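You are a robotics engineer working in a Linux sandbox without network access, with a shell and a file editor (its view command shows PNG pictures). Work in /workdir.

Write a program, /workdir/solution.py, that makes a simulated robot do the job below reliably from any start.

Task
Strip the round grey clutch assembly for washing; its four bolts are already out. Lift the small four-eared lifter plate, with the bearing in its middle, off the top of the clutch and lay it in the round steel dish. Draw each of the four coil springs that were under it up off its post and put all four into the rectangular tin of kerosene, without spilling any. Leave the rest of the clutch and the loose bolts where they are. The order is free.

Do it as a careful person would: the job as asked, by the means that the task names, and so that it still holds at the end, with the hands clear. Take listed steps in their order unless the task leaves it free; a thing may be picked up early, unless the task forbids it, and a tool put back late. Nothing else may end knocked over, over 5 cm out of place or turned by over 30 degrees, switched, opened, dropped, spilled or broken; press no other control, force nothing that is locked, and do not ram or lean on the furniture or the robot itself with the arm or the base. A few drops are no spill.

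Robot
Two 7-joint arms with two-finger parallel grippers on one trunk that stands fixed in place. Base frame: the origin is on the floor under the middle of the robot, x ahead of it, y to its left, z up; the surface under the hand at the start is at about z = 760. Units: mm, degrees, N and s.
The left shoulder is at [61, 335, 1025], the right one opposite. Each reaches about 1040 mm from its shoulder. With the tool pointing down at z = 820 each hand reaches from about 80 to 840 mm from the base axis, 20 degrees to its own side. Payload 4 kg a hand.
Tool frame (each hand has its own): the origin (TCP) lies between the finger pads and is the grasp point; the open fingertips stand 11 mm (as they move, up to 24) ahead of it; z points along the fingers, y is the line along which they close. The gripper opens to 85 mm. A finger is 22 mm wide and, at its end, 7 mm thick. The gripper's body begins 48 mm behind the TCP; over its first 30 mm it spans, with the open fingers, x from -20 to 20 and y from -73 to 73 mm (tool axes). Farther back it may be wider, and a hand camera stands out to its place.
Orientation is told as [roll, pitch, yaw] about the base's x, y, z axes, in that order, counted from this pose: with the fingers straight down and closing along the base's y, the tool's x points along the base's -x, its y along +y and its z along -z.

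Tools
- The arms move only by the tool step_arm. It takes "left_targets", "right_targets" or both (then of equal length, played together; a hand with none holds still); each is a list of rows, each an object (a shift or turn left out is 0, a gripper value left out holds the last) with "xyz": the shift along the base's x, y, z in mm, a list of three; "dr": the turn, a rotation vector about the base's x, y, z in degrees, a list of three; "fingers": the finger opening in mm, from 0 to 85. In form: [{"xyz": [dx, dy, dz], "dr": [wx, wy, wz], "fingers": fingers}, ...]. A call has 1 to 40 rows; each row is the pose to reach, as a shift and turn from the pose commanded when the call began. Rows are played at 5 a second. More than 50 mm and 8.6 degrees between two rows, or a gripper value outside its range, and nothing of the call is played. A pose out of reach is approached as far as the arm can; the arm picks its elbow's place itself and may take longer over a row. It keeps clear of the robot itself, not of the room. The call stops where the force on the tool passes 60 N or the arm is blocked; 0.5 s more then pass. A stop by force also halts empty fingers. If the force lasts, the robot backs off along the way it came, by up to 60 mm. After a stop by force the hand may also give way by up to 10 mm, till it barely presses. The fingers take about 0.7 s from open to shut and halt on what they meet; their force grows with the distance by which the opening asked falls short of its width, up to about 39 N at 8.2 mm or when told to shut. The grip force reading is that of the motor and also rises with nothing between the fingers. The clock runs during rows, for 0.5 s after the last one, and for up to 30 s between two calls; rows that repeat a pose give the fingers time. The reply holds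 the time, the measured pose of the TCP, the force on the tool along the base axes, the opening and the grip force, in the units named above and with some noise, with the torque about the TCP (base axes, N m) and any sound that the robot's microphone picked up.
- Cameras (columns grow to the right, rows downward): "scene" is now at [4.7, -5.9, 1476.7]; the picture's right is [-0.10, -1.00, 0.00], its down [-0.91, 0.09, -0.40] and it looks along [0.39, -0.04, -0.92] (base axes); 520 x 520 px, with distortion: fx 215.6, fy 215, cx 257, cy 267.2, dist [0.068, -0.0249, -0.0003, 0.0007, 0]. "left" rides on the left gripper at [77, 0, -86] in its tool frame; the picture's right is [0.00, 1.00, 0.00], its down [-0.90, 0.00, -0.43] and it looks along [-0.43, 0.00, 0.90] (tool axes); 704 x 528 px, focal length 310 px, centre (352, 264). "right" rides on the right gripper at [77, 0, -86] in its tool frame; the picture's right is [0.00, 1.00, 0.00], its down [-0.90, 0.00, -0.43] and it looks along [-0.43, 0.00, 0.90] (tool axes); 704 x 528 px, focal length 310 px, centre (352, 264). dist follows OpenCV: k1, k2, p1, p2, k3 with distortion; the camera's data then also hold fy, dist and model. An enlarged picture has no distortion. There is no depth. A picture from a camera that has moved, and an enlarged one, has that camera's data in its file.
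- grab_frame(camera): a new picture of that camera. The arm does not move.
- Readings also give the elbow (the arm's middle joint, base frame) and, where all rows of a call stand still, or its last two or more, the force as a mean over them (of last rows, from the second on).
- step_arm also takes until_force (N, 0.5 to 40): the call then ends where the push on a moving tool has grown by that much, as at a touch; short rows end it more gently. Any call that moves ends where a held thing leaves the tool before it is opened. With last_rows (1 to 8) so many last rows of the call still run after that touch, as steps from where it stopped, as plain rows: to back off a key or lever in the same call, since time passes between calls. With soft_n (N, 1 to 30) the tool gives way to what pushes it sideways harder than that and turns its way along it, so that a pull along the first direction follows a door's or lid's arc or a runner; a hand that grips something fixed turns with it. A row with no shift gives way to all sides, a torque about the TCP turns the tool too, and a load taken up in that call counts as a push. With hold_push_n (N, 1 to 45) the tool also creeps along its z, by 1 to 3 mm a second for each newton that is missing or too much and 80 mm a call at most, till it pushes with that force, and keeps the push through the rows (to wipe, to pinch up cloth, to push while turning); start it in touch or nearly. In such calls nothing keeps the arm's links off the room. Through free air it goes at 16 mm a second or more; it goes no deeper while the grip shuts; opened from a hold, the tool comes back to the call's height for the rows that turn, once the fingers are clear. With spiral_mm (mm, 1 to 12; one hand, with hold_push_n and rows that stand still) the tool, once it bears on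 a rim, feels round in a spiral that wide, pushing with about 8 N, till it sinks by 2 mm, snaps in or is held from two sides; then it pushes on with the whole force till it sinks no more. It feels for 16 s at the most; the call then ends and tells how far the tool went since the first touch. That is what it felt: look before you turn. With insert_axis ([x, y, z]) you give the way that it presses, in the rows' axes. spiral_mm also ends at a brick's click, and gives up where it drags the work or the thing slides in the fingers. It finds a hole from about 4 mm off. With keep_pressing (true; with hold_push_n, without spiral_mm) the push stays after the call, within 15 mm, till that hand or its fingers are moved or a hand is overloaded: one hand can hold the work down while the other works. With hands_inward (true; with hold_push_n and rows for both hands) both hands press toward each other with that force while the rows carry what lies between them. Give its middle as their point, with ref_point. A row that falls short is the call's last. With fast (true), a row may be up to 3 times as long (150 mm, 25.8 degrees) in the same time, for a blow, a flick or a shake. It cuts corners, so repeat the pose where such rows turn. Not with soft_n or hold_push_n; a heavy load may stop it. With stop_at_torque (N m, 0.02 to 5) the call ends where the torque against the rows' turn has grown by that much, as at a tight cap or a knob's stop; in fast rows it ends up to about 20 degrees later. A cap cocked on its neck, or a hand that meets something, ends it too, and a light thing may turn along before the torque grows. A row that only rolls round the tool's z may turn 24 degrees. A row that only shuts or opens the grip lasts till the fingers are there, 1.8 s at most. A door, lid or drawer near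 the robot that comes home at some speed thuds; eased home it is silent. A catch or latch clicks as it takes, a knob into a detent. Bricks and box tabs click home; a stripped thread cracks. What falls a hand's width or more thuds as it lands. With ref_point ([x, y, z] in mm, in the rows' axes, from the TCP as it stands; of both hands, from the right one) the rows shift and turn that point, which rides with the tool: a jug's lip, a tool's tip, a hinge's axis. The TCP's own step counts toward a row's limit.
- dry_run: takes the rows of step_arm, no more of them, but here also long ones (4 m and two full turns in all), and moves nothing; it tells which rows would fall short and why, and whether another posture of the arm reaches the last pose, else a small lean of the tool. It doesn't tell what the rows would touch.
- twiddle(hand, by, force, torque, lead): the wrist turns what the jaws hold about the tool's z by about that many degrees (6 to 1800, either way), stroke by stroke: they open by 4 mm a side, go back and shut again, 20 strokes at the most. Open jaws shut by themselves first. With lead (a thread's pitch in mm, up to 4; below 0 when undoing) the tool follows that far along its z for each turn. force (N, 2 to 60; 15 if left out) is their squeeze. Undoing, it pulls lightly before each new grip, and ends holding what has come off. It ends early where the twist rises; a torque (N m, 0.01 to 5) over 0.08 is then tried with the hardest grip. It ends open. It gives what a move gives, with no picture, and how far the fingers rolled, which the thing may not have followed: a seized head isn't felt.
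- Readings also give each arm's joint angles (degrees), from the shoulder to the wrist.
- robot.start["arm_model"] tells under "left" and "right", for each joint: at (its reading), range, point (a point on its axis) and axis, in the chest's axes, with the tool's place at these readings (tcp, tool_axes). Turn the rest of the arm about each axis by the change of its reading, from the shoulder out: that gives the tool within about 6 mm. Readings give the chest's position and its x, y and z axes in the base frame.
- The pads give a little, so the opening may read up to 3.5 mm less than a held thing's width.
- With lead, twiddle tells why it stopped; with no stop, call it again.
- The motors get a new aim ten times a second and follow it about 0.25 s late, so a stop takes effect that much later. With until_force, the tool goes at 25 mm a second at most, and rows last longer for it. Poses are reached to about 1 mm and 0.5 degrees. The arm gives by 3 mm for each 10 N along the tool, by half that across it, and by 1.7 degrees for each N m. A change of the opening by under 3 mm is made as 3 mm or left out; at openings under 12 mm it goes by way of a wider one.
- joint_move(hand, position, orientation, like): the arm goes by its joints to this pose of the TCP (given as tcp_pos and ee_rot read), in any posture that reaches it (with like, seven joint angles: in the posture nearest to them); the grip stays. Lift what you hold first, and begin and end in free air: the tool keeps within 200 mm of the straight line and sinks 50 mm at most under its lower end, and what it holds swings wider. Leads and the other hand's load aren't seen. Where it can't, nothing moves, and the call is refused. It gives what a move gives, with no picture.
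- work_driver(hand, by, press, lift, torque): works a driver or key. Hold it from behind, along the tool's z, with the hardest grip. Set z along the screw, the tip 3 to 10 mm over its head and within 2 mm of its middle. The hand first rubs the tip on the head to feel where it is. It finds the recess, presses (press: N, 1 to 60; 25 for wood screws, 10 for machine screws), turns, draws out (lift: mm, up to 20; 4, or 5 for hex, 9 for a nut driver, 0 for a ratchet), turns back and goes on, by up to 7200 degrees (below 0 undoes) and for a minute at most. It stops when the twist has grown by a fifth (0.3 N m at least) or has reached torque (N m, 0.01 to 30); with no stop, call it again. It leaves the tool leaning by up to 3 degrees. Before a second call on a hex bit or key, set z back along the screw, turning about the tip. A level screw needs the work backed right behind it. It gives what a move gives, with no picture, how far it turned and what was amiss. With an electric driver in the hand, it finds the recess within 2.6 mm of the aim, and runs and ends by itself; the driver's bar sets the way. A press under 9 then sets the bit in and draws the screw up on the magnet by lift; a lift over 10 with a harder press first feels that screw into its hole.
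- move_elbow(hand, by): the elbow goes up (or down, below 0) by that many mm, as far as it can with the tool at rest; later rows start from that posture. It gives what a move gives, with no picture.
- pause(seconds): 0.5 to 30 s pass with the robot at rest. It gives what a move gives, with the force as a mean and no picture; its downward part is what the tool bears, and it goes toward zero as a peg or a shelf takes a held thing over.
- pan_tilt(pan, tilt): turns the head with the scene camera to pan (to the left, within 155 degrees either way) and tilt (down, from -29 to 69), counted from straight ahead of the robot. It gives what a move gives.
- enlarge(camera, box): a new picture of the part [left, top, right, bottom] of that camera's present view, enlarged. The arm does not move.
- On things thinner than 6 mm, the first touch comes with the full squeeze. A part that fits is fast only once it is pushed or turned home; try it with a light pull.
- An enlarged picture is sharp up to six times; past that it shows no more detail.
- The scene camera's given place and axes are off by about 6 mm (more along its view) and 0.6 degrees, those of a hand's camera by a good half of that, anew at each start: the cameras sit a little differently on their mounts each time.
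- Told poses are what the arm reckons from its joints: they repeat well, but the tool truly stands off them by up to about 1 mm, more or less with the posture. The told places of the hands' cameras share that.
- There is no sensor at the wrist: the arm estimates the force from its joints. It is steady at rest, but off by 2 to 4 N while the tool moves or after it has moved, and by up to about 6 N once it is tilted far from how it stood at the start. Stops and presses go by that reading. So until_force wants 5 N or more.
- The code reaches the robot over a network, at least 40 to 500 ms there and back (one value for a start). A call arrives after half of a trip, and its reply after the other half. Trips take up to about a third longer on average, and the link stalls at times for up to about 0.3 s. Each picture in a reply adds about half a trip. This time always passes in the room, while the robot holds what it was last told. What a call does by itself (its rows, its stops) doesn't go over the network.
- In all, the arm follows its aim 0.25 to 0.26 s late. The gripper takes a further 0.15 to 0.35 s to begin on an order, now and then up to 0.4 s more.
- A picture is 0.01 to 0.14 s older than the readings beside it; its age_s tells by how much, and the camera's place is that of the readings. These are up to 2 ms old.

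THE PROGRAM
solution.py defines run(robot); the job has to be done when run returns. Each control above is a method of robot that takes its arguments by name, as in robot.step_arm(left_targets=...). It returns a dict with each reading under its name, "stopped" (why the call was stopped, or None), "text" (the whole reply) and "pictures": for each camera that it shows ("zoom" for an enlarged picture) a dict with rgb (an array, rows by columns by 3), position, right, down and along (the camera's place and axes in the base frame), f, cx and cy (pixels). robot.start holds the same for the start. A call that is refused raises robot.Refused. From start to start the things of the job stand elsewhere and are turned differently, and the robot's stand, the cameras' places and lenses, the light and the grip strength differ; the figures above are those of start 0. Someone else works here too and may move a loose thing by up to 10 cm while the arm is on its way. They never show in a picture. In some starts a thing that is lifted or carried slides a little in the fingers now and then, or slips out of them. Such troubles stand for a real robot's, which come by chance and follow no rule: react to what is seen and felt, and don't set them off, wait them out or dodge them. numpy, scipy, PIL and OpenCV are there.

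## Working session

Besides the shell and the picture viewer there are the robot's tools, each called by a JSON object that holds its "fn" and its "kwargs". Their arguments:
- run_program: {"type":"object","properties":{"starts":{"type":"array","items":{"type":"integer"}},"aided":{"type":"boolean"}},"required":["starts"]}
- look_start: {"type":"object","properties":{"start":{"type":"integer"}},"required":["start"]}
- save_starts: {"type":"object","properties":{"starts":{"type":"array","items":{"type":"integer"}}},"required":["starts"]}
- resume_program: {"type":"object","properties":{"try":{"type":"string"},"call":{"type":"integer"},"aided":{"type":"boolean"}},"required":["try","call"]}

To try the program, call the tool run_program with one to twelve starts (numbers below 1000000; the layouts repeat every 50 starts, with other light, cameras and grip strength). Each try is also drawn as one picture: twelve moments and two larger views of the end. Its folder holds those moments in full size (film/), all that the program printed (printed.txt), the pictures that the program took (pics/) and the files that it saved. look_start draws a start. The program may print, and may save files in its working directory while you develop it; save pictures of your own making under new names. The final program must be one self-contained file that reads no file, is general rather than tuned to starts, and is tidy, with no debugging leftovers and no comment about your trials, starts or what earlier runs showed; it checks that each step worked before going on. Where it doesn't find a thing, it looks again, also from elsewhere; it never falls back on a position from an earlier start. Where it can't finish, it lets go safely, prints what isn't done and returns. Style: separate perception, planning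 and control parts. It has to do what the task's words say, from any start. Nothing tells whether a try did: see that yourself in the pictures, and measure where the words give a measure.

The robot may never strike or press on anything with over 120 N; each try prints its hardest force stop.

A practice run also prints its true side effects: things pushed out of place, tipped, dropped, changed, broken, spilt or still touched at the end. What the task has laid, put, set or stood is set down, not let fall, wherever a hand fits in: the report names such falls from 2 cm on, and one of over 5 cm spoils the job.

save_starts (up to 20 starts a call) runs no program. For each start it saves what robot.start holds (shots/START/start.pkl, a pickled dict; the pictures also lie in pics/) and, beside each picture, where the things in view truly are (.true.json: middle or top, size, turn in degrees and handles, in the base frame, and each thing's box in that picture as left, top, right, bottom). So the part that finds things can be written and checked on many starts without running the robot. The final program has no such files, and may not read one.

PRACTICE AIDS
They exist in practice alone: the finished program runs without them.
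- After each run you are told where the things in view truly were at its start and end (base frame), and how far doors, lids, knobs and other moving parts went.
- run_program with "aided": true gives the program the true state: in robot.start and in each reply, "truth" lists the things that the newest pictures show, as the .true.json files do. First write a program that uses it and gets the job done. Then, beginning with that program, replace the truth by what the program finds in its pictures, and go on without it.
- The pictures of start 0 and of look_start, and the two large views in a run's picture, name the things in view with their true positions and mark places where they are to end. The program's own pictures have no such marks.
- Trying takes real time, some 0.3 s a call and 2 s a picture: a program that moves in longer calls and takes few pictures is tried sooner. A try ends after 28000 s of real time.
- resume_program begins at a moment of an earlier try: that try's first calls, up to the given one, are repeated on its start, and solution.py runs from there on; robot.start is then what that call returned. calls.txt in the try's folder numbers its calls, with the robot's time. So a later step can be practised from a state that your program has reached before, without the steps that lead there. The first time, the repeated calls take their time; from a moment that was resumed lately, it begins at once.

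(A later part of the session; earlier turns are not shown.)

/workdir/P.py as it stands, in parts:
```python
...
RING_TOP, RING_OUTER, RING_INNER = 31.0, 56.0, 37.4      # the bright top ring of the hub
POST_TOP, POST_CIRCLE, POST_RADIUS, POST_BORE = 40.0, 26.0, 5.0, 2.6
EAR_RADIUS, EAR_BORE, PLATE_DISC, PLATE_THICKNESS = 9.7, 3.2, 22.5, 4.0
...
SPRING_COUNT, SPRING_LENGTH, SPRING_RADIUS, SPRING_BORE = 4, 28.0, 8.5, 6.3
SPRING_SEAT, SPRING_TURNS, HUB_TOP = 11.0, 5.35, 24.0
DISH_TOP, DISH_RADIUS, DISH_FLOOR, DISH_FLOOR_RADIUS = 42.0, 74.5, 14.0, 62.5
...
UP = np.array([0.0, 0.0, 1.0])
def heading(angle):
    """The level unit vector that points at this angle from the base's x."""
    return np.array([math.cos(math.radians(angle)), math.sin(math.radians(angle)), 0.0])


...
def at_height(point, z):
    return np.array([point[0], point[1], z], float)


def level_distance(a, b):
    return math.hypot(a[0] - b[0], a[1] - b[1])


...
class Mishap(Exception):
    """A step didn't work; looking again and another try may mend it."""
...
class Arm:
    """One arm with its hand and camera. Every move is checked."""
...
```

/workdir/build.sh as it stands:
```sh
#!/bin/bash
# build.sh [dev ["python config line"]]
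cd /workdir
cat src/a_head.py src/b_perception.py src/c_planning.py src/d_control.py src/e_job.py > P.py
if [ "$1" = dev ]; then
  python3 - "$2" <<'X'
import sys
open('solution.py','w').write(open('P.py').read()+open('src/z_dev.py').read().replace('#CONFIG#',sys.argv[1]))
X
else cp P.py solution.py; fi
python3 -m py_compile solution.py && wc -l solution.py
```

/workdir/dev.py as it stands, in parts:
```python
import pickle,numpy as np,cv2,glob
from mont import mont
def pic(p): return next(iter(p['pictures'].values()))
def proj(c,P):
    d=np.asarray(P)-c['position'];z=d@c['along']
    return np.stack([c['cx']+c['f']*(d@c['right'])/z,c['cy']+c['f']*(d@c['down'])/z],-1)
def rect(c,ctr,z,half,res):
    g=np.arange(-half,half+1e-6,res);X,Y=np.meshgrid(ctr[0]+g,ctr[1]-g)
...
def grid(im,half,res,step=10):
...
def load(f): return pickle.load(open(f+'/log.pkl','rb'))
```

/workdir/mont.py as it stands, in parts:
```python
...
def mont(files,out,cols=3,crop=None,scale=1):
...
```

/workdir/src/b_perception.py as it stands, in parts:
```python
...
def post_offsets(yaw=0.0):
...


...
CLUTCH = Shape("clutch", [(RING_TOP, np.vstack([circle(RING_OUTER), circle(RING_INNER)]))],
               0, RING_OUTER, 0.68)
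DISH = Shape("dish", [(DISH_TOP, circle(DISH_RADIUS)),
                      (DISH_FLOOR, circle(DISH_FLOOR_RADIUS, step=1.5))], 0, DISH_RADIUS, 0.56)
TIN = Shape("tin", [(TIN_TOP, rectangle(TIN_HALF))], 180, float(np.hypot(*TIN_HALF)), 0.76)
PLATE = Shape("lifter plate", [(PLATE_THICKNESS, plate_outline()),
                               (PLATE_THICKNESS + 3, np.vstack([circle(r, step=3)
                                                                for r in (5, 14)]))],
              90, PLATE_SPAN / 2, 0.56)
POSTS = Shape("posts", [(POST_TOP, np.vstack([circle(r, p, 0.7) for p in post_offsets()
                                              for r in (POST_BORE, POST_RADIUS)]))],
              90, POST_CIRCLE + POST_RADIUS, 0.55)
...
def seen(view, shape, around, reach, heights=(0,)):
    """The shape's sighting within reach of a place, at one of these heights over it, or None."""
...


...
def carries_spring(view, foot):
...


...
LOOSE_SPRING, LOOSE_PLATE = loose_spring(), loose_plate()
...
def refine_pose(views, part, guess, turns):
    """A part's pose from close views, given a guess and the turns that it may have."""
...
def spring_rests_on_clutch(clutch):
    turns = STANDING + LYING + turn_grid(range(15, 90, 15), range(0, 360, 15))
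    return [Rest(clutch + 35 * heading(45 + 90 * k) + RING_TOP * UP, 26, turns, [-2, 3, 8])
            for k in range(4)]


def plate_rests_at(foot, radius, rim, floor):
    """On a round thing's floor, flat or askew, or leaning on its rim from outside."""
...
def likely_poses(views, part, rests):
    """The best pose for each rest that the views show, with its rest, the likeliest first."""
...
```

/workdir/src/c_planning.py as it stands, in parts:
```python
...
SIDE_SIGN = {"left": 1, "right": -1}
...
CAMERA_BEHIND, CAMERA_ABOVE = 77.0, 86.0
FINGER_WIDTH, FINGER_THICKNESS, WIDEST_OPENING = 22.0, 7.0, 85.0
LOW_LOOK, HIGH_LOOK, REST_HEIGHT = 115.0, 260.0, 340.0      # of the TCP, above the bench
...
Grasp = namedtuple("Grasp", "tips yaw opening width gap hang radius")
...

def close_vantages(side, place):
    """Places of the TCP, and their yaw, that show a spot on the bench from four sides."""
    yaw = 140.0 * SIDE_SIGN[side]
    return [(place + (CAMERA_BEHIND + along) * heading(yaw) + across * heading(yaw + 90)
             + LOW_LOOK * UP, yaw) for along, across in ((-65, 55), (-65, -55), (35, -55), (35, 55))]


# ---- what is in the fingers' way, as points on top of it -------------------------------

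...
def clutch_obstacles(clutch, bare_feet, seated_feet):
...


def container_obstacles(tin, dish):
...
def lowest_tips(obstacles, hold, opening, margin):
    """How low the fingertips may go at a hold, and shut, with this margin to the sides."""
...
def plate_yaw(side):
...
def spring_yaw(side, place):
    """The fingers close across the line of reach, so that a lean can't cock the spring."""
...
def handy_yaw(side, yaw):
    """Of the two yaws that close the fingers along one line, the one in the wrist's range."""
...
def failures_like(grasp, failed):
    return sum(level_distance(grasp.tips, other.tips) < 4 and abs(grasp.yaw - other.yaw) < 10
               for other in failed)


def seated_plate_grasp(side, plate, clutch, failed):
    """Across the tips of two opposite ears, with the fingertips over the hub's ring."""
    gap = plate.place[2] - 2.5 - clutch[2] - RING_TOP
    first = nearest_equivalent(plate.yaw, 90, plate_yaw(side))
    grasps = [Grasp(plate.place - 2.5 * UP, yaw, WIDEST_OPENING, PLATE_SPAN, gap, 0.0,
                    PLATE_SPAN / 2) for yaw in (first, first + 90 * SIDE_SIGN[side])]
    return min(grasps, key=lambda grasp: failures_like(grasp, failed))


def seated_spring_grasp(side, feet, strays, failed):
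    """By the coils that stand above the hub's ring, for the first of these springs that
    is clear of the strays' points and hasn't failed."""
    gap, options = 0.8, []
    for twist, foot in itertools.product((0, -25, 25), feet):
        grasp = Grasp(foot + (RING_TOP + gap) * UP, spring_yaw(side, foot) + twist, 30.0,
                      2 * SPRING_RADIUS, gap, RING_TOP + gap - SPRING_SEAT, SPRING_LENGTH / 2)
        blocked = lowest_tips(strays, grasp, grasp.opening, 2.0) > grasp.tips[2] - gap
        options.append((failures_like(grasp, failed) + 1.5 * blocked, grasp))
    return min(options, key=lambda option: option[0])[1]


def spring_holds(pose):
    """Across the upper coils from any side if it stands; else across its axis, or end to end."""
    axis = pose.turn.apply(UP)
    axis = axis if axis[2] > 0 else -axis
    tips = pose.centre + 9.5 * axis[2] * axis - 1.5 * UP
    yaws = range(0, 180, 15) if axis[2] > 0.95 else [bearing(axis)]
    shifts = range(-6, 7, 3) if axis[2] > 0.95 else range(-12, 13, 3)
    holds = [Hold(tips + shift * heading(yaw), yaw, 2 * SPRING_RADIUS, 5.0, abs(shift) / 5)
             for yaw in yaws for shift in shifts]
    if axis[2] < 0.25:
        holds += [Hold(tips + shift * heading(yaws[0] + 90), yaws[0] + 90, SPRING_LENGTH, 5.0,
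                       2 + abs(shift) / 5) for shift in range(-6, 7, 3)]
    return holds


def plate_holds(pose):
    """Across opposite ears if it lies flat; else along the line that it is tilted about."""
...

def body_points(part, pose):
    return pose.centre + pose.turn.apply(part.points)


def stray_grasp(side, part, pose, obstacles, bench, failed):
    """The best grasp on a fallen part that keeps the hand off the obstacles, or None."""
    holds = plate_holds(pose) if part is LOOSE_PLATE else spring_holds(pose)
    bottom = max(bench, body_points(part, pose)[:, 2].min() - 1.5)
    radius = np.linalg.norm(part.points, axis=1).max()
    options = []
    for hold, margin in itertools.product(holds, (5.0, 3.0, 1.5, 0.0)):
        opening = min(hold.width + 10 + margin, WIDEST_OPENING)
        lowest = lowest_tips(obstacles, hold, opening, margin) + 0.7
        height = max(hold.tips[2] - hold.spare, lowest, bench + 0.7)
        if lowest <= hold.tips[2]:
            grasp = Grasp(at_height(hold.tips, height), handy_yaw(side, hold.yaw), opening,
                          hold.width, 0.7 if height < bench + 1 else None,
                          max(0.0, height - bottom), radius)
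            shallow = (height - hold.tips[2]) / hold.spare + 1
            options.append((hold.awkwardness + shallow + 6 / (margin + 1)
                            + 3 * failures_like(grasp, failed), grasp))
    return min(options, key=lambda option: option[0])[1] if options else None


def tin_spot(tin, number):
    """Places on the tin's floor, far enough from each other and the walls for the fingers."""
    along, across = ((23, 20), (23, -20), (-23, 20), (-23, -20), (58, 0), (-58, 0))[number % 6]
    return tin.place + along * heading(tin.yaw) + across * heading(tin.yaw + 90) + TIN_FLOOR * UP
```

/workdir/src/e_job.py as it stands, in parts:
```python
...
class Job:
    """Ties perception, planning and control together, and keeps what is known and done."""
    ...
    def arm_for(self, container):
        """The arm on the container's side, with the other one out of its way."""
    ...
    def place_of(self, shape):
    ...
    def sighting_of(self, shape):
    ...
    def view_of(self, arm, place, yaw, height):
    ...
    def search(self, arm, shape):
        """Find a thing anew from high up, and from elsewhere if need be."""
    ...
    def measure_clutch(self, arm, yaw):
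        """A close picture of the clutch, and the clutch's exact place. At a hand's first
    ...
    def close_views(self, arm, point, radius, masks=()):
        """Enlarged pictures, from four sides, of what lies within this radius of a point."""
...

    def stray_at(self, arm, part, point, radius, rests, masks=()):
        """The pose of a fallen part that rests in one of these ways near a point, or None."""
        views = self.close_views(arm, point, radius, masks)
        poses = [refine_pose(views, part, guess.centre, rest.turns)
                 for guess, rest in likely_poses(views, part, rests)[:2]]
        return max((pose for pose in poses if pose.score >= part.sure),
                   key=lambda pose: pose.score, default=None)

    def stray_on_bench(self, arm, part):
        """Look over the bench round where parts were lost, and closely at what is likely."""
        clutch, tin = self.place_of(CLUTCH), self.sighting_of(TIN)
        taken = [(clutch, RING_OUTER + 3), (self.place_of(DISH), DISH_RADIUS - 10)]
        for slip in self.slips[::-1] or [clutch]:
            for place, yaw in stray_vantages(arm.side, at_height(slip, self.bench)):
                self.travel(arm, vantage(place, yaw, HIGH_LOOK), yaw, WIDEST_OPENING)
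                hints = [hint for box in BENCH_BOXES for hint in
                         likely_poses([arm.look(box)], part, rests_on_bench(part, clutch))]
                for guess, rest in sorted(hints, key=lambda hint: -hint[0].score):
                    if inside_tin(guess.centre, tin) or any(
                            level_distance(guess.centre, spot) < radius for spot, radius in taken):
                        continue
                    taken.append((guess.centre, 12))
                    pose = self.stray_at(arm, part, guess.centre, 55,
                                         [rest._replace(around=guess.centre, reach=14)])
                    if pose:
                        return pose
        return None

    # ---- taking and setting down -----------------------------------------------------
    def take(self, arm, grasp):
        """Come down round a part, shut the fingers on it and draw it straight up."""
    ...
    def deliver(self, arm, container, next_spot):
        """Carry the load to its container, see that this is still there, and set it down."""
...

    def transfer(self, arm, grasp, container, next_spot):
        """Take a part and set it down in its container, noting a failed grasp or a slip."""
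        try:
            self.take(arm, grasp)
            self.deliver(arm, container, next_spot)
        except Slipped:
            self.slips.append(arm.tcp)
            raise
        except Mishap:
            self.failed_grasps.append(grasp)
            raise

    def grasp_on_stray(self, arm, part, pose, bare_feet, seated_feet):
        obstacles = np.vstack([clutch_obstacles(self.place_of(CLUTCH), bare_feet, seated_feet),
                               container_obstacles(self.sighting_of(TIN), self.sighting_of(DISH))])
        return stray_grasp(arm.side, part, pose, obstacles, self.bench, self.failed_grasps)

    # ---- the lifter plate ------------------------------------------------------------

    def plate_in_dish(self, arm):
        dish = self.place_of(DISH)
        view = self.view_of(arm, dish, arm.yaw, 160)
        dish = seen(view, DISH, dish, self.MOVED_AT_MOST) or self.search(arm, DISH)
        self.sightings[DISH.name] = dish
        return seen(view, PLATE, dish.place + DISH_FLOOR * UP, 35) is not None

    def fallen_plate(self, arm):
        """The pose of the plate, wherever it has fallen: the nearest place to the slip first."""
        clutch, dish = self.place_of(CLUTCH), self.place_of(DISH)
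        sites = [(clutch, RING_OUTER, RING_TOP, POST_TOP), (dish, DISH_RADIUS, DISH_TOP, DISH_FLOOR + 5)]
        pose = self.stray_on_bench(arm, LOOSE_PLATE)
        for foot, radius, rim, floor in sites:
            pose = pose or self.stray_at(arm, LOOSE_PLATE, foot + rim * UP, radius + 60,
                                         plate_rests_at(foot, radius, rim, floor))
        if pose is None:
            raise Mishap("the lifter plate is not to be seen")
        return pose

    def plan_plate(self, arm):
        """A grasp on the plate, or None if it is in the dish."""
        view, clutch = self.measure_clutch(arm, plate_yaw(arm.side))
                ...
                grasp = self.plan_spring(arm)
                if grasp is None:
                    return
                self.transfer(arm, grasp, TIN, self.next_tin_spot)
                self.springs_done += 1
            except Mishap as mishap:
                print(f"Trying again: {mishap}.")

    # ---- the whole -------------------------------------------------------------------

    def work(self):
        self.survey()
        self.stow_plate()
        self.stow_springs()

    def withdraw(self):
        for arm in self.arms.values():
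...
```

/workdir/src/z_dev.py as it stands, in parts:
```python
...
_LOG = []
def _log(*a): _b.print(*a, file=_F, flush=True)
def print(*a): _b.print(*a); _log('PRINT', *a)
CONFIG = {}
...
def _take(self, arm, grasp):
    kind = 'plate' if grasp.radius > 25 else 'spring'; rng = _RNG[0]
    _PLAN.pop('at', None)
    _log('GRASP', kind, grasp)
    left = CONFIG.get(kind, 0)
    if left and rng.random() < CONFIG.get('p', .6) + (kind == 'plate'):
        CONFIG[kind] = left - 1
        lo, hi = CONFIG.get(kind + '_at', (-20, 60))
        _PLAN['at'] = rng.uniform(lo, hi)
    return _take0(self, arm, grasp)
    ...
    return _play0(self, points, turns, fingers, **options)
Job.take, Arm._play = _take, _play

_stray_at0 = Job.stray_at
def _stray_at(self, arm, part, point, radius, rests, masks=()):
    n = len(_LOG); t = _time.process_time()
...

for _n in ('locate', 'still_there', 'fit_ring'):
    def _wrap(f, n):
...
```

{"fn": "run_program", "kwargs": {"starts": [112,113,114,115], "aided": true}}

```text
start 112: the program ran to its end; ended at 431 s after 273 calls; force stops 0; side effects: none; picture: runs/010_start112/film.png
truly, at the start (base frame, mm): clutch lifter plate middle [650.0, -51.0, 804.0], turned -90.0 degrees; parts dish top [657.0, -490.0, 774.0], turned -142.0 degrees; worn clutch spring middle [668.0, -69.0, 785.0], turned -90.0 degrees; kerosene wash tin middle [625.0, 303.0, 797.0], turned -97.0 degrees; worn clutch spring middle [632.0, -32.0, 785.0], turned -90.0 degrees; worn clutch spring middle [632.0, -69.0, 785.0], turned -90.0 degrees; lifter bearing ring middle [650.0, -50.0, 804.0], turned to 0.0 degrees (shut 0.0, open 360.0); ribbed clutch hub middle [650.0, -50.0, 778.0], turned -90.0 degrees; clutch pressure plate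 middle [650.0, -50.0, 780.0], turned -90.0 degrees
truly, at the end (base frame, mm): clutch lifter plate middle [655.0, -493.0, 778.0], turned -91.0 degrees; parts dish top [657.0, -490.0, 774.0], turned -142.0 degrees; worn clutch spring middle [667.0, -69.0, 785.0], turned -97.0 degrees; kerosene wash tin middle [625.0, 303.0, 797.0], turned -97.0 degrees; worn clutch spring middle [678.0, -50.0, 789.0], turned -41.0 degrees; worn clutch spring middle [620.0, 8.0, 771.0], turned 51.0 degrees; lifter bearing ring middle [655.0, -492.0, 778.0], turned to 0.0 degrees (shut 0.0, open 360.0); steel parts dish middle [657.0, -490.0, 781.0], turned -142.0 degrees; ribbed clutch hub middle [650.0, -51.0, 778.0], turned -90.0 degrees; clutch pressure plate middle [649.0, -51.0, 780.0], turned -90.0 degrees; clutch bolt middle [790.0, -169.0, 771.0], turned -90.0 degrees; clutch bolt middle [828.0, -214.0, 765.0], turned -5.0 degrees
truly, parts that move: lifter bearing ring turns from 0 (shut) to 360 (open) degrees: 0 at the start, 0 to 0 on the way, 0 at the end; main bearing ring turns from 0 (shut) to 360 (open) degrees: 0 at the start, 0 to 0 on the way, 0 at the end; connecting rod turns from 0 (shut) to 360 (open) degrees: 0 at the start, 0 to 0 on the way, 0 at the end
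Trying again: injected at -9.
Trying again: injected at 34.
  at 76.0 None None t2
Trying again: injected at -1.
  at 76.0 None None t2
  at 76.0 None None t2
Trying again: the fingers didn't touch down where they should.
  at 76.0 None None t2
Trying again: the fingers didn't touch down where they should.
  at 76.0 None None t2
Trying again: the fingers didn't touch down where they should.
  at 76.0 None None t2
Trying again: the fingers didn't touch down where they should.
  at 76.0 None None t2
Trying again: the fingers didn't touch down where they should.
  at 76.0 None None t2
Trying again: the fingers didn't touch down where they should.
  at 76.0 None None t2
Trying again: the fingers didn't touch down where they should.
  at 76.0 None None t2
Trying again: the fingers didn't touch down where they should.
  at 76.0 None None t2
Trying again: the fingers didn't touch down where they should.
  at 76.0 None None t2
Trying again: the fingers didn't touch down where they should.
Not done: 1 of 4 springs are in the tin.
clock 430.5 calls 273

start 113: the program ran to its end; ended at 554 s after 300 calls; force stops 0; side effects: none; picture: runs/010_start113/film.png
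truly, at the start (base frame, mm): clutch lifter plate middle [600.0, 49.0, 804.0], turned -90.0 degrees; parts dish top [777.0, -326.0, 774.0], turned -98.0 degrees; worn clutch spring middle [618.0, 31.0, 785.0], turned -90.0 degrees; kerosene wash tin middle [545.0, 243.0, 797.0], turned -151.0 degrees; worn clutch spring middle [618.0, 68.0, 785.0], turned -90.0 degrees; worn clutch spring middle [582.0, 68.0, 785.0], turned -90.0 degrees; worn clutch spring middle [582.0, 31.0, 785.0], turned -90.0 degrees; lifter bearing ring middle [600.0, 50.0, 804.0], turned to 0.0 degrees (shut 0.0, open 360.0); ribbed clutch hub middle [600.0, 50.0, 778.0], turned -90.0 degrees; clutch pressure plate middle [600.0, 50.0, 780.0], turned -90.0 degrees
truly, at the end (base frame, mm): clutch lifter plate middle [784.0, -319.0, 778.0], turned -114.0 degrees; parts dish top [780.0, -320.0, 774.0], turned -91.0 degrees; kerosene wash tin middle [545.0, 243.0, 797.0], turned -151.0 degrees; lifter bearing ring middle [785.0, -318.0, 778.0], turned to 0.4 degrees (shut 0.0, open 360.0); steel parts dish middle [780.0, -320.0, 781.0], turned -91.0 degrees; ribbed clutch hub middle [600.0, 50.0, 778.0], turned -90.0 degrees; clutch pressure plate middle [600.0, 50.0, 780.0], turned -90.0 degrees; clutch bolt middle [778.0, -114.0, 765.0], turned -5.0 degrees
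truly, parts that move: lifter bearing ring turns from 0 (shut) to 360 (open) degrees: 0 at the start, 0 to 0.6 on the way, 0.4 at the end; left carton flap turns from 0 (shut) to 200 (open) degrees: 183.1 at the start, 183.1 to 183.1 on the way, 183.1 at the end; main bearing ring turns from 0 (shut) to 360 (open) degrees: 0 at the start, 0 to 0 on the way, 0 at the end; connecting rod turns from 0 (shut) to 360 (open) degrees: 0 at the start, 0 to 0 on the way, 0 at the end; front carton flap turns from 0 (shut) to 200 (open) degrees: 176.1 at the start, 176.1 to 176.1 on the way, 176.1 at the end; lower bearing ring turns from 0 (shut) to 360 (open) degrees: 0 at the start, 0 to 0 on the way, 0 at the end
18 travel/rise [598.8, 50.9, 876.1] ['stopped in row 3 (right hand): the held thing left the tool; the comma']
Trying again: the part slipped in the fingers.
33 set_down/lower [776.0, -323.4, 826.6] ['stopped in row 11 (right hand): the held thing left the tool; the comm']
Trying again: the part slipped in the fingers.
  at 116.0 None None t5
  at 134.5 ([177.0, -453.0, 28.0], 65, 0.68) ([-6.0, -77.0, 11.0], 0) t7
Trying again: the fingers didn't shut on the part.
  at 116.0 None None t5
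  at 134.5 ([179.0, -452.0, 25.0], 65, 0.67) ([-5.0, -78.0, 8.0], 0) t6
Trying again: the fingers didn't shut on the part.
  at 116.0 None None t5
  at 134.5 ([182.0, -450.0, 23.0], 67, 0.68) ([-3.0, -78.0, 6.0], 0) t7
Trying again: the fingers didn't shut on the part.
Trying again: injected at -18.
Not done: the lifter plate isn't in the dish.
clock 553.4 calls 300

start 114: the program ran to its end; ended at 381 s after 289 calls; force stops 0; side effects: none; picture: runs/010_start114/film.png
truly, at the start (base frame, mm): clutch lifter plate middle [600.0, -1.0, 804.0], turned -90.0 degrees; parts dish top [745.0, -370.0, 774.0], turned -158.0 degrees; worn clutch spring middle [618.0, -18.0, 785.0], turned -90.0 degrees; kerosene wash tin middle [639.0, 209.0, 797.0], turned -53.0 degrees; worn clutch spring middle [618.0, 18.0, 785.0], turned -90.0 degrees; worn clutch spring middle [582.0, 18.0, 785.0], turned -90.0 degrees; worn clutch spring middle [582.0, -18.0, 785.0], turned -90.0 degrees; lifter bearing ring middle [600.0, 0.0, 804.0], turned to 0.0 degrees (shut 0.0, open 360.0)
truly, at the end (base frame, mm): clutch lifter plate middle [745.0, -370.0, 778.0], turned -90.0 degrees; parts dish top [745.0, -370.0, 774.0], turned -158.0 degrees; worn clutch spring middle [642.0, 239.0, 778.0], turned -92.0 degrees; kerosene wash tin middle [639.0, 209.0, 797.0], turned -53.0 degrees; worn clutch spring middle [629.0, 38.0, 806.0], turned -83.0 degrees; worn clutch spring middle [582.0, -18.0, 785.0], turned -90.0 degrees; lifter bearing ring middle [745.0, -369.0, 778.0], turned to 0.0 degrees (shut 0.0, open 360.0); steel parts dish middle [745.0, -370.0, 781.0], turned -158.0 degrees; clutch bolt middle [740.0, -119.0, 771.0], turned -90.0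 degrees; clutch bolt middle [778.0, -163.0, 765.0], turned -5.0 degrees; ribbed clutch hub middle [600.0, 0.0, 778.0], turned -90.0 degrees; clutch bolt middle [803.0, -164.0, 765.0], turned 57.0 degrees; clutch pressure plate middle [600.0, 0.0, 780.0], turned -90.0 degrees
truly, parts that move: lifter bearing ring turns from 0 (shut) to 360 (open) degrees: 0 at the start, 0 to 0 on the way, 0 at the end; left carton flap turns from 0 (shut) to 200 (open) degrees: 183.1 at the start, 183.1 to 183.1 on the way, 183.1 at the end; main bearing ring turns from 0 (shut) to 360 (open) degrees: 0 at the start, 0 to 0 on the way, 0 at the end; connecting rod turns from 0 (shut) to 360 (open) degrees: 0 at the start, 0 to 0 on the way, 0 at the end
Trying again: injected at 29.
  at 76.0 None None t2
Trying again: injected at 6.
  at 76.0 ([-7.0, 43.0, 41.0], 87, 0.68) ([1.0, 1.0, 4.0], 90) t2
Trying again: the fingers met something on their way down.
  at 76.0 ([-7.0, 43.0, 40.0], 86, 0.78) ([1.0, 1.0, 3.0], 90) t2
Trying again: the fingers met something on their way down.
  at 76.0 ([-7.0, 43.0, 41.0], 86, 0.8) ([1.0, 1.0, 4.0], 90) t2
Trying again: the fingers met something on their way down.
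  at 76.0 ([-7.0, 42.0, 41.0], 86, 0.76) ([1.0, 1.0, 4.0], 90) t2
Trying again: the fingers met something on their way down.
  at 76.0 ([-7.0, 43.0, 40.0], 87, 0.74) ([0.0, 1.0, 3.0], 90) t2
Trying again: the fingers met something on their way down.
  at 76.0 ([-7.0, 43.0, 40.0], 90, 0.78) ([1.0, 2.0, 3.0], 90) t2
Trying again: the fingers met something on their way down.
  at 76.0 ([-7.0, 43.0, 40.0], 86, 0.76) ([1.0, 1.0, 3.0], 90) t2
Trying again: the fingers met something on their way down.
  at 76.0 ([-7.0, 43.0, 40.0], 86, 0.81) ([1.0, 1.0, 3.0], 90) t3
Trying again: the fingers met something on their way down.
  at 76.0 ([-7.0, 43.0, 42.0], 90, 0.72) ([1.0, 1.0, 5.0], 90) t2
Trying again: the fingers met something on their way down.
  at 76.0 ([-7.0, 43.0, 40.0], 86, 0.76) ([1.0, 1.0, 3.0], 90) t2
Trying again: the fingers met something on their way down.
  at 76.0 ([-7.0, 43.0, 40.0], 86, 0.75) ([1.0, 1.0, 3.0], 90) t3
  at 76.0 None None t2
Not done: 2 of 4 springs are in the tin.
clock 380.6 calls 289

start 115: the program ran to its end; ended at 456 s after 277 calls; force stops 0; side effects: none; picture: runs/010_start115/film.png
truly, at the start (base frame, mm): clutch lifter plate middle [650.0, -51.0, 804.0], turned -90.0 degrees; parts dish top [753.0, -372.0, 774.0], turned 49.0 degrees; worn clutch spring middle [668.0, -69.0, 785.0], turned -90.0 degrees; kerosene wash tin middle [477.0, 239.0, 797.0], turned -85.0 degrees; worn clutch spring middle [668.0, -32.0, 785.0], turned -90.0 degrees; worn clutch spring middle [632.0, -32.0, 785.0], turned -90.0 degrees; worn clutch spring middle [632.0, -69.0, 785.0], turned -90.0 degrees; lifter bearing ring middle [650.0, -50.0, 804.0], turned to 0.0 degrees (shut 0.0, open 360.0); ribbed clutch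 hub middle [650.0, -50.0, 778.0], turned -90.0 degrees; clutch pressure plate middle [650.0, -50.0, 780.0], turned -90.0 degrees
truly, at the end (base frame, mm): clutch lifter plate middle [754.0, -373.0, 778.0], turned -91.0 degrees; parts dish top [753.0, -372.0, 774.0], turned 49.0 degrees; worn clutch spring middle [677.0, -59.0, 794.0], turned -108.0 degrees; kerosene wash tin middle [477.0, 239.0, 797.0], turned -85.0 degrees; worn clutch spring middle [553.0, 26.0, 768.0], turned -55.0 degrees; worn clutch spring middle [640.0, -55.0, 790.0], turned 58.0 degrees; worn clutch spring middle [632.0, -70.0, 785.0], turned -92.0 degrees; lifter bearing ring middle [754.0, -372.0, 778.0], turned to -0.0 degrees (shut 0.0, open 360.0); steel parts dish middle [753.0, -372.0, 781.0], turned 49.0 degrees; ribbed clutch hub middle [650.0, -51.0, 778.0], turned -90.0 degrees; clutch pressure plate middle [650.0, -51.0, 780.0], turned -90.0 degrees; clutch bolt middle [790.0, -169.0, 771.0], turned -90.0 degrees; clutch bolt middle [828.0, -214.0, 765.0], turned -5.0 degrees
truly, parts that move: lifter bearing ring turns from 0 (shut) to 360 (open) degrees: 0 at the start, 0 to 0 on the way, -0 at the end; main bearing ring turns from 0 (shut) to 360 (open) degrees: 0 at the start, 0 to 0 on the way, 0 at the end; connecting rod turns from 0 (shut) to 360 (open) degrees: 0 at the start, 0 to 0 on the way, 0 at the end
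Trying again: injected at -19.
  at 76.0 ([-10.0, -4.0, 30.0], 86, 0.93) ([1.0, 0.0, 1.0], 90) t3
Trying again: injected at 22.
  at 76.0 ([-10.0, -3.0, 30.0], 90, 0.94) ([0.0, 1.0, 1.0], 90) t3
Trying again: injected at 41.
  at 76.0 ([-10.0, -3.0, 30.0], 86, 0.93) ([0.0, 1.0, 1.0], 90) t2
Trying again: the fingers didn't touch down where they should.
  at 76.0 ([-10.0, -3.0, 30.0], 90, 0.94) ([1.0, 0.0, 1.0], 90) t2
Trying again: the fingers didn't touch down where they should.
  at 76.0 ([-10.0, -3.0, 31.0], 86, 0.94) ([1.0, 0.0, 2.0], 90) t3
Trying again: the fingers didn't touch down where they should.
  at 76.0 ([-10.0, -3.0, 31.0], 86, 0.94) ([-0.0, 0.0, 2.0], 90) t2
Trying again: the fingers didn't touch down where they should.
  at 76.0 ([-10.0, -3.0, 31.0], 86, 0.95) ([-0.0, 0.0, 2.0], 90) t3
Trying again: the fingers didn't touch down where they should.
  at 76.0 ([-9.0, -3.0, 30.0], 89, 0.94) ([1.0, 0.0, 1.0], 90) t3
Trying again: the fingers didn't touch down where they should.
  at 76.0 ([-10.0, -3.0, 30.0], 86, 0.93) ([0.0, 1.0, 1.0], 90) t3
Trying again: the fingers didn't touch down where they should.
  at 76.0 ([-10.0, -3.0, 31.0], 86, 0.94) ([0.0, 0.0, 2.0], 90) t3
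Trying again: the fingers didn't touch down where they should.
  at 76.0 ([-9.0, -4.0, 30.0], 90, 0.94) ([1.0, 1.0, 1.0], 90) t3
Trying again: the fingers didn't touch down where they should.
  at 76.0 ([-10.0, -3.0, 30.0], 87, 0.94) ([0.0, 2.0, 1.0], 90) t3
Trying again: the fingers didn't touch down where they should.
  at 76.0 ([-9.0, -4.0, 30.0], 90, 0.94) ([1.0, 1.0, 1.0], 90) t3
Trying again: the fingers didn't touch down where they should.
Not done: 0 of 4 springs are in the tin.
clock 456.2 calls 277
```

```bash
cd /workdir && cat > v1.py <<'X'
from dev import *
import sys
ims=[]
for a in sys.argv[1:]:
    f,k=a.split(':');f=glob.glob('runs/'+f+'*')[0];L=load(f);S=pickle.load(open(f+'/strays.pkl','rb'))[int(k)]
    for j in (1,3,5,7): ims.append(pic(L[S['first']+j][3])['rgb'][:,88:616,::-1].copy())
mont(ims,'m.png',cols=4,scale=.62)
X
python3 v1.py 010_start112:1 010_start114:0 010_start114:2 010_start115:3; python3 - <<'X'
import os;os.chdir('/workdir')
from dev import *
for f,k in (('112',0),('112',1),('114',0),('114',2),('115',0),('115',3)):
    f='runs/010_start'+f;L=load(f);S=pickle.load(open(f+'/strays.pkl','rb'))[k]
    print(f,k,[((t['centre']-S['clutch']).round().tolist(),t['tilt']) for t in L[S['first']][3]['truth'] if 'spring' in t['name']],len(S['masks'])//2)
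X
```

```text
runs/010_start112 0 [([20.0, -19.0, 24.0], 0), ([19.0, 18.0, 24.0], 0), ([-28.0, 58.0, 10.0], 102), ([-17.0, -19.0, 24.0], 0)] 3
runs/010_start112 1 [([19.0, -19.0, 24.0], 0), ([28.0, -1.0, 31.0], 53), ([-29.0, 58.0, 10.0], 102), ([-18.0, -19.0, 24.0], 0)] 2
runs/010_start114 0 [([17.0, -18.0, 23.0], 0), ([23.0, 40.0, 44.0], 0), ([-19.0, 18.0, 23.0], 0), ([-19.0, -18.0, 23.0], 0)] 3
runs/010_start114 2 [([17.0, -18.0, 23.0], 0), ([24.0, 40.0, 44.0], 0), ([-8.0, 42.0, 37.0], 90), ([-19.0, -18.0, 23.0], 0)] 2
runs/010_start115 0 [([18.0, -19.0, 24.0], 0), ([18.0, 18.0, 24.0], 0), ([-11.0, -4.0, 29.0], 90), ([-18.0, -19.0, 24.0], 0)] 3
runs/010_start115 3 [([27.0, -9.0, 33.0], 45), ([-97.0, 76.0, 7.0], 90), ([-11.0, -4.0, 29.0], 90), ([-18.0, -20.0, 24.0], 0)] 1
```

View /workdir/m.png

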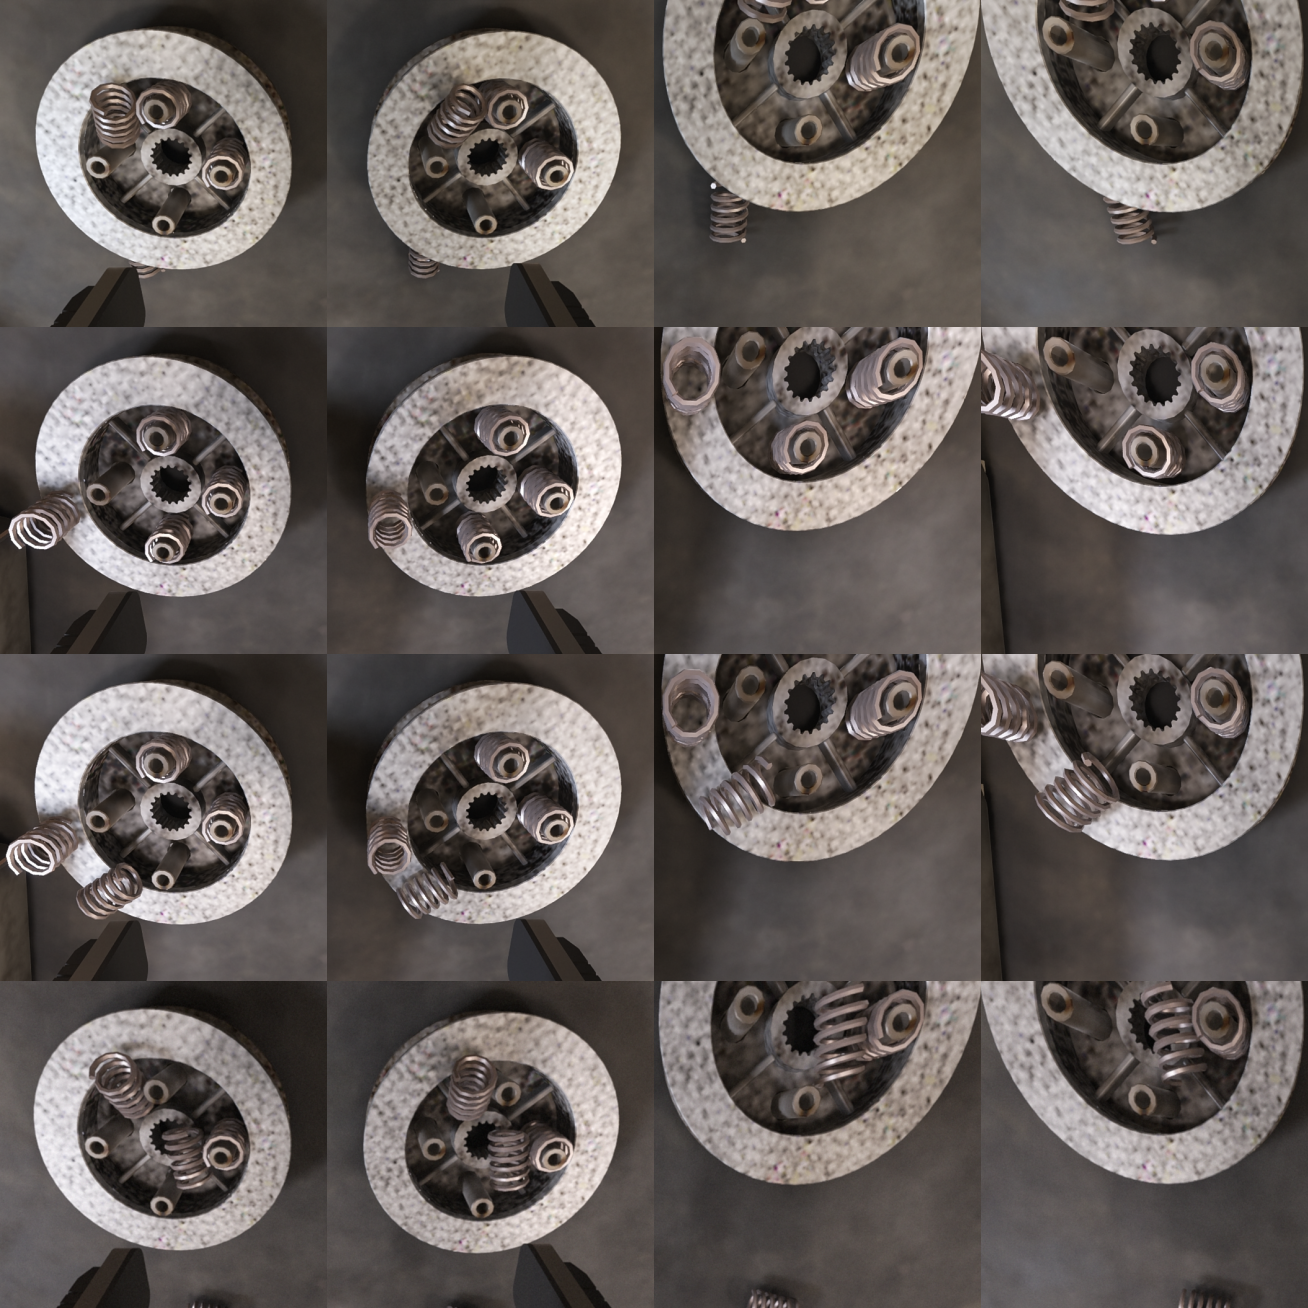

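```bash
cd /workdir && python3 - <<'X'
p='src/c_planning.py';s=open(p).read()
i=s.index('def close_vantages');j=s.index('# ---- what is in the fingers')
s=s[:i]+'''def close_vantages(side, place):
    """Places and yaws of the TCP that show a spot on the bench from four sides."""
    sign = SIDE_SIGN[side]
    return [(place + (CAMERA_BEHIND - 32) * heading(yaw) + across * heading(yaw + 90)
             + LOW_LOOK * UP, yaw) for yaw in (50 * sign, 140 * sign) for across in (-58, 58)]


'''+s[j:]
i=s.index('def seated_spring_grasp');j=s.index('def spring_holds')
s=s[:i]+'''def seated_spring_grasp(side, feet, strays, failed):
    """By the coils that stand above the hub's ring: of the first spring if nothing speaks
    against it, else turned, shifted or of another one. None if strays block them all."""
    gap, options = 0.8, []
    for foot, twist, shift, opening in itertools.product(feet, range(-90, 90, 15), (0, -4, 4),
                                                         (30.0, 24.0)):
        yaw = spring_yaw(side, foot)
        yaw = handy_yaw(side, yaw + twist) if twist else yaw
        grasp = Grasp(foot + shift * heading(yaw) + (RING_TOP + gap) * UP, yaw, opening,
                      2 * SPRING_RADIUS, gap, RING_TOP + gap - SPRING_SEAT, SPRING_LENGTH / 2)
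        margins = [margin for margin in (0.0, 1.5, 3.0)
                   if lowest_tips(strays, grasp, opening, margin) < foot[2] + RING_TOP]
        if margins:
            options.append((abs(twist) / 90 + abs(shift) / 4 + (opening < 30) - max(margins)
                            + 3 * failures_like(grasp, failed), grasp))
    return cheapest(options)


'''+s[j:]
s=s.replace('''def seated_plate_grasp''','''def cheapest(options):
    return min(options, key=lambda option: option[0])[1] if options else None


def seated_plate_grasp''')
s=s.replace("abs(grasp.yaw - other.yaw) < 10","abs(grasp.yaw - other.yaw) < 20")
s=s.replace("else range(-12, 13, 3)","else range(-16, 17, 2)")
s=s.replace("2 + abs(shift) / 5) for shift in range(-6, 7, 3)]","2 + abs(shift) / 4) for shift in range(-8, 9, 2)]")
s=s.replace('''        opening = min(hold.width + 10 + margin, WIDEST_OPENING)''','''        opening = min(hold.width + 5 + 2 * margin, WIDEST_OPENING)''')
s=s.replace('''    return min(options, key=lambda option: option[0])[1] if options else None


def tin_spot''','''    return cheapest(options)


def tin_spot''')
open(p,'w').write(s)

p='src/b_perception.py';s=open(p).read()
s=s.replace("26, turns, [-2, 3, 8])","26, turns,\n                 np.arange(-4, 21, 4.0))")
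open(p,'w').write(s)

p='src/e_job.py';s=open(p).read()
i=s.index('    def stray_at');j=s.index('    def stray_on_bench')
s=s[:i]+'''    def strays_at(self, arm, part, point, radius, rests, masks=()):
        """The poses of fallen parts that rest in one of these ways near a point."""
        return confirmed_poses(self.close_views(arm, point, radius, masks), part, rests)

'''+s[j:]
s=s.replace("def stray_on_bench","def strays_on_bench")
s=s.replace('''                    pose = self.stray_at(arm, part, guess.centre, 55,
                                         [rest._replace(around=guess.centre, reach=14)])
                    if pose:
                        return pose
        return None
''','''                    poses = self.strays_at(arm, part, guess.centre, 55,
                                           [rest._replace(around=guess.centre, reach=14)])
                    if poses:
                        return poses
        return []
''')
i=s.index('    def transfer');j=s.index('    # ---- the whole')
s=s[:i]+'''    def transfer(self, arm, grasp, container, next_spot):
        """Take a part and set it down in its container, noting a failed grasp or a slip."""
        try:
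            self.take(arm, grasp)
            self.deliver(arm, container, next_spot)
            self.failed_grasps.clear()
        except Slipped:
            self.slips.append(arm.tcp)
            raise
        except Mishap:
            self.failed_grasps.append(grasp)
            raise

    def obstacles(self, bare_feet, seated_feet):
        return np.vstack([clutch_obstacles(self.place_of(CLUTCH), bare_feet, seated_feet),
                          container_obstacles(self.sighting_of(TIN), self.sighting_of(DISH))])

    # ---- the lifter plate ------------------------------------------------------------

    def plate_in_dish(self, arm):
        dish = self.place_of(DISH)
        view = self.view_of(arm, dish, arm.yaw, 160)
        dish = seen(view, DISH, dish, self.MOVED_AT_MOST) or self.search(arm, DISH)
        self.sightings[DISH.name] = dish
        return seen(view, PLATE, dish.place + DISH_FLOOR * UP, 35) is not None

    def fallen_plate(self, arm):
        """The plate's pose on the bench, or else on or against the clutch or the dish."""
        poses = self.strays_on_bench(arm, LOOSE_PLATE)
        if not poses:
            for shape, rim, floor in ((CLUTCH, RING_TOP, POST_TOP), (DISH, DISH_TOP, DISH_FLOOR + 5)):
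                foot = self.place_of(shape)
                poses += self.strays_at(arm, LOOSE_PLATE, foot + rim * UP, shape.radius + 60,
                                        plate_rests_at(foot, shape.radius, rim, floor))
        if not poses:
            raise Mishap("the lifter plate is not to be seen")
        return max(poses, key=lambda pose: pose.score)

    def plan_plate(self, arm):
        """A grasp on the plate, or None if it is in the dish."""
        view, clutch = self.measure_clutch(arm, plate_yaw(arm.side))
        plate = seen(view, PLATE, clutch + POST_TOP * UP, 8)
        if plate:
            return seated_plate_grasp(arm.side, plate, clutch, self.failed_grasps)
        posts = seen(view, POSTS, clutch, 3)
        feet = [clutch + offset for offset in post_offsets(posts.yaw)] if posts else []
        if self.plate_in_dish(arm):
            return None
        pose = self.fallen_plate(arm)
        if level_distance(pose.centre, self.place_of(DISH)) < DISH_RADIUS - PLATE_DISC:
            return None
        grasp = stray_grasp(arm.side, LOOSE_PLATE, [pose], self.obstacles([], feet), self.bench,
                            self.failed_grasps)
        if grasp is None:
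            raise Mishap("there is no room for the fingers round the lifter plate")
        return grasp

    def stow_plate(self):
        arm = self.arm_for(DISH)
        for _ in range(self.TRIES):
            try:
                self.search(arm, DISH)
                grasp = self.plan_plate(arm)
                if grasp:
                    self.transfer(arm, grasp, DISH, lambda dish: dish.place + DISH_FLOOR * UP)
                self.plate_done = grasp is None or self.plate_in_dish(arm)
                if self.plate_done:
                    return
            except Mishap as mishap:
                print(f"Trying again: {mishap}.")

    # ---- the springs -----------------------------------------------------------------

    def next_tin_spot(self, tin):
        self.spots_used += 1
        return tin_spot(tin, self.spots_used - 1)

    def plan_spring(self, arm):
        """A grasp on the next spring, or None if none is seen outside the tin. One that has
        fallen on the clutch comes first, as it may be in the way; one on the bench last."""
        view, clutch = self.measure_clutch(arm, spring_yaw(arm.side, self.place_of(CLUTCH)))
        posts = seen(view, POSTS, clutch, 3)
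        if posts is None or seen(view, PLATE, clutch + POST_TOP * UP, 20):
            raise Mishap("the posts aren't seen uncovered")
        feet = sorted((clutch + offset for offset in post_offsets(posts.yaw)),
                      key=lambda foot: level_distance(foot, self.place_of(TIN)))
        seated = [foot for foot in feet if carries_spring(view, foot)]
        strays = []
        if len(seated) + self.springs_done < SPRING_COUNT:
            masks = [(foot + height * UP, 10) for foot in seated for height in (RING_TOP, POST_TOP - 2)]
            strays = self.strays_at(arm, LOOSE_SPRING, clutch + RING_TOP * UP, RING_OUTER + 20,
                                    spring_rests_on_clutch(clutch), masks)
            if not strays and not seated:
                strays = self.strays_on_bench(arm, LOOSE_SPRING)
        if not strays and not seated:
            return None
        grasps = [stray_grasp(arm.side, LOOSE_SPRING, strays, self.obstacles(feet, seated),
                              self.bench, self.failed_grasps),
                  seated_spring_grasp(arm.side, seated, body_points(LOOSE_SPRING, strays),
                                      self.failed_grasps)]
        grasp = cheapest([(failures_like(g, self.failed_grasps), g) for g in grasps if g])
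        if grasp is None:
            raise Mishap("there is no room for the fingers round a spring")
        return grasp

    def stow_springs(self):
        arm = self.arm_for(TIN)
        self.search(arm, TIN)
        for _ in range(SPRING_COUNT + 2 * self.TRIES):
            try:
                grasp = self.plan_spring(arm)
                if grasp is None:
                    return
                self.transfer(arm, grasp, TIN, self.next_tin_spot)
                self.springs_done += 1
            except Mishap as mishap:
                print(f"Trying again: {mishap}.")

'''+s[j:]
open(p,'w').write(s)

p='src/b_perception.py';s=open(p).read()
s+='''

def confirmed_poses(views, part, rests):
    """The poses of the separate parts that close views bear out."""
    poses = []
    for guess, rest in likely_poses(views, part, rests)[:4]:
        pose = refine_pose(views, part, guess.centre, rest.turns)
        if pose.score >= part.sure and all(np.linalg.norm(pose.centre - other.centre) > 15
                                           for other in poses):
            poses.append(pose)
    return poses
'''
open(p,'w').write(s)

p='src/c_planning.py';s=open(p).read()
i=s.index('def body_points');j=s.index('def tin_spot')
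s=s[:i]+'''def body_points(part, poses):
    """Points along the top of the wire or rim of these parts."""
    return np.vstack([np.empty((0, 3))] + [pose.centre + pose.turn.apply(part.points) + UP
                                           for pose in poses])


def stray_grasp(side, part, poses, fixed, bench, failed):
    """The best grasp on one of the fallen parts that keeps the hand off the others and off
    the fixed obstacles, or None."""
    radius = np.linalg.norm(part.points, axis=1).max()
    options = []
    for pose in poses:
        obstacles = np.vstack([fixed, body_points(part, [p for p in poses if p is not pose])])
        bottom = max(bench, body_points(part, [pose])[:, 2].min() - 2.5)
        holds = plate_holds(pose) if part is LOOSE_PLATE else spring_holds(pose)
        for hold, margin in itertools.product(holds, (5.0, 3.0, 1.5, 0.0)):
            opening = min(hold.width + 5 + 2 * margin, WIDEST_OPENING)
            lowest = lowest_tips(obstacles, hold, opening, margin) + 0.7
            if lowest > hold.tips[2]:
                continue
            height = max(hold.tips[2] - hold.spare, lowest, bench + 0.7)
            grasp = Grasp(at_height(hold.tips, height), handy_yaw(side, hold.yaw), opening,
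                          hold.width, 0.7 if height < bench + 1 else None,
                          max(0.0, height - bottom), radius)
            options.append((hold.awkwardness + (height - hold.tips[2]) / hold.spare
                            + 6 / (margin + 1) + 3 * failures_like(grasp, failed), grasp))
    return cheapest(options)


'''+s[j:]
open(p,'w').write(s)

p='src/z_dev.py';s=open(p).read()
i=s.index('_stray_at0 = ');j=s.index("for _n in ('locate'")
s=s[:i]+'''_stray_at0 = Job.strays_at
def _stray_at(self, arm, part, point, radius, rests, masks=()):
    n = len(_LOG); t = _time.process_time()
    R = _stray_at0(self, arm, part, point, radius, rests, masks); c = self.place_of(CLUTCH)
    _STRAYS.append(dict(first=n, part=part.name, point=point, radius=radius, masks=masks, mount=arm.mount, clutch=c, dish=self.place_of(DISH), result=[(r.centre, r.turn.as_matrix(), r.score) for r in R]))
    T = [x for x in _LOG[n][3].get('truth', []) if x['name'] in ('worn clutch spring', 'clutch lifter plate') and part.name[-5:] in x['name']]
    T = [x for x in T if level_distance(x['centre'], point) < radius and not (abs(x['centre'][2] - 785) < 2 and x['tilt'] < 4)]
    f = lambda v: ','.join('%d' % round(a) for a in v)
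    _b.print('  at', ' '.join('%s t%d %.2f' % (f(r.centre - c), math.degrees(math.acos(min(1, abs(r.turn.apply(UP)[2])))), r.score) for r in R), '| true', ' '.join('%s t%d' % (f(x['centre'] - c), x['tilt']) for x in T))
    return R
_STRAYS = []
Job.strays_at = _stray_at

'''+s[j:]
s=s.replace("    if left and rng.random()","    free = kind == 'plate' or CONFIG.get('multi') or (_PLAN.get('seated', 4) + self.springs_done >= 4 and grasp.gap == .8)\n    if left and free and rng.random()")
s=s.replace("Job.take, Arm._play = _take, _play","""Job.take, Arm._play = _take, _play
_ssg0 = seated_spring_grasp
def seated_spring_grasp(side, feet, *a):
    _PLAN['seated'] = len(feet); return _ssg0(side, feet, *a)""")
s=s.replace("def print(*a): _b.print(*a); _log('PRINT', *a)","def print(*a): _b.print(*[x.replace('Trying again', 'TA')[:60] for x in a]); _log('PRINT', *a)")
open(p,'w').write(s)
X
./build.sh dev "CONFIG.update(spring=3, p=.8, spring_at=(-25,40))"
```

```text
1318 solution.py
```

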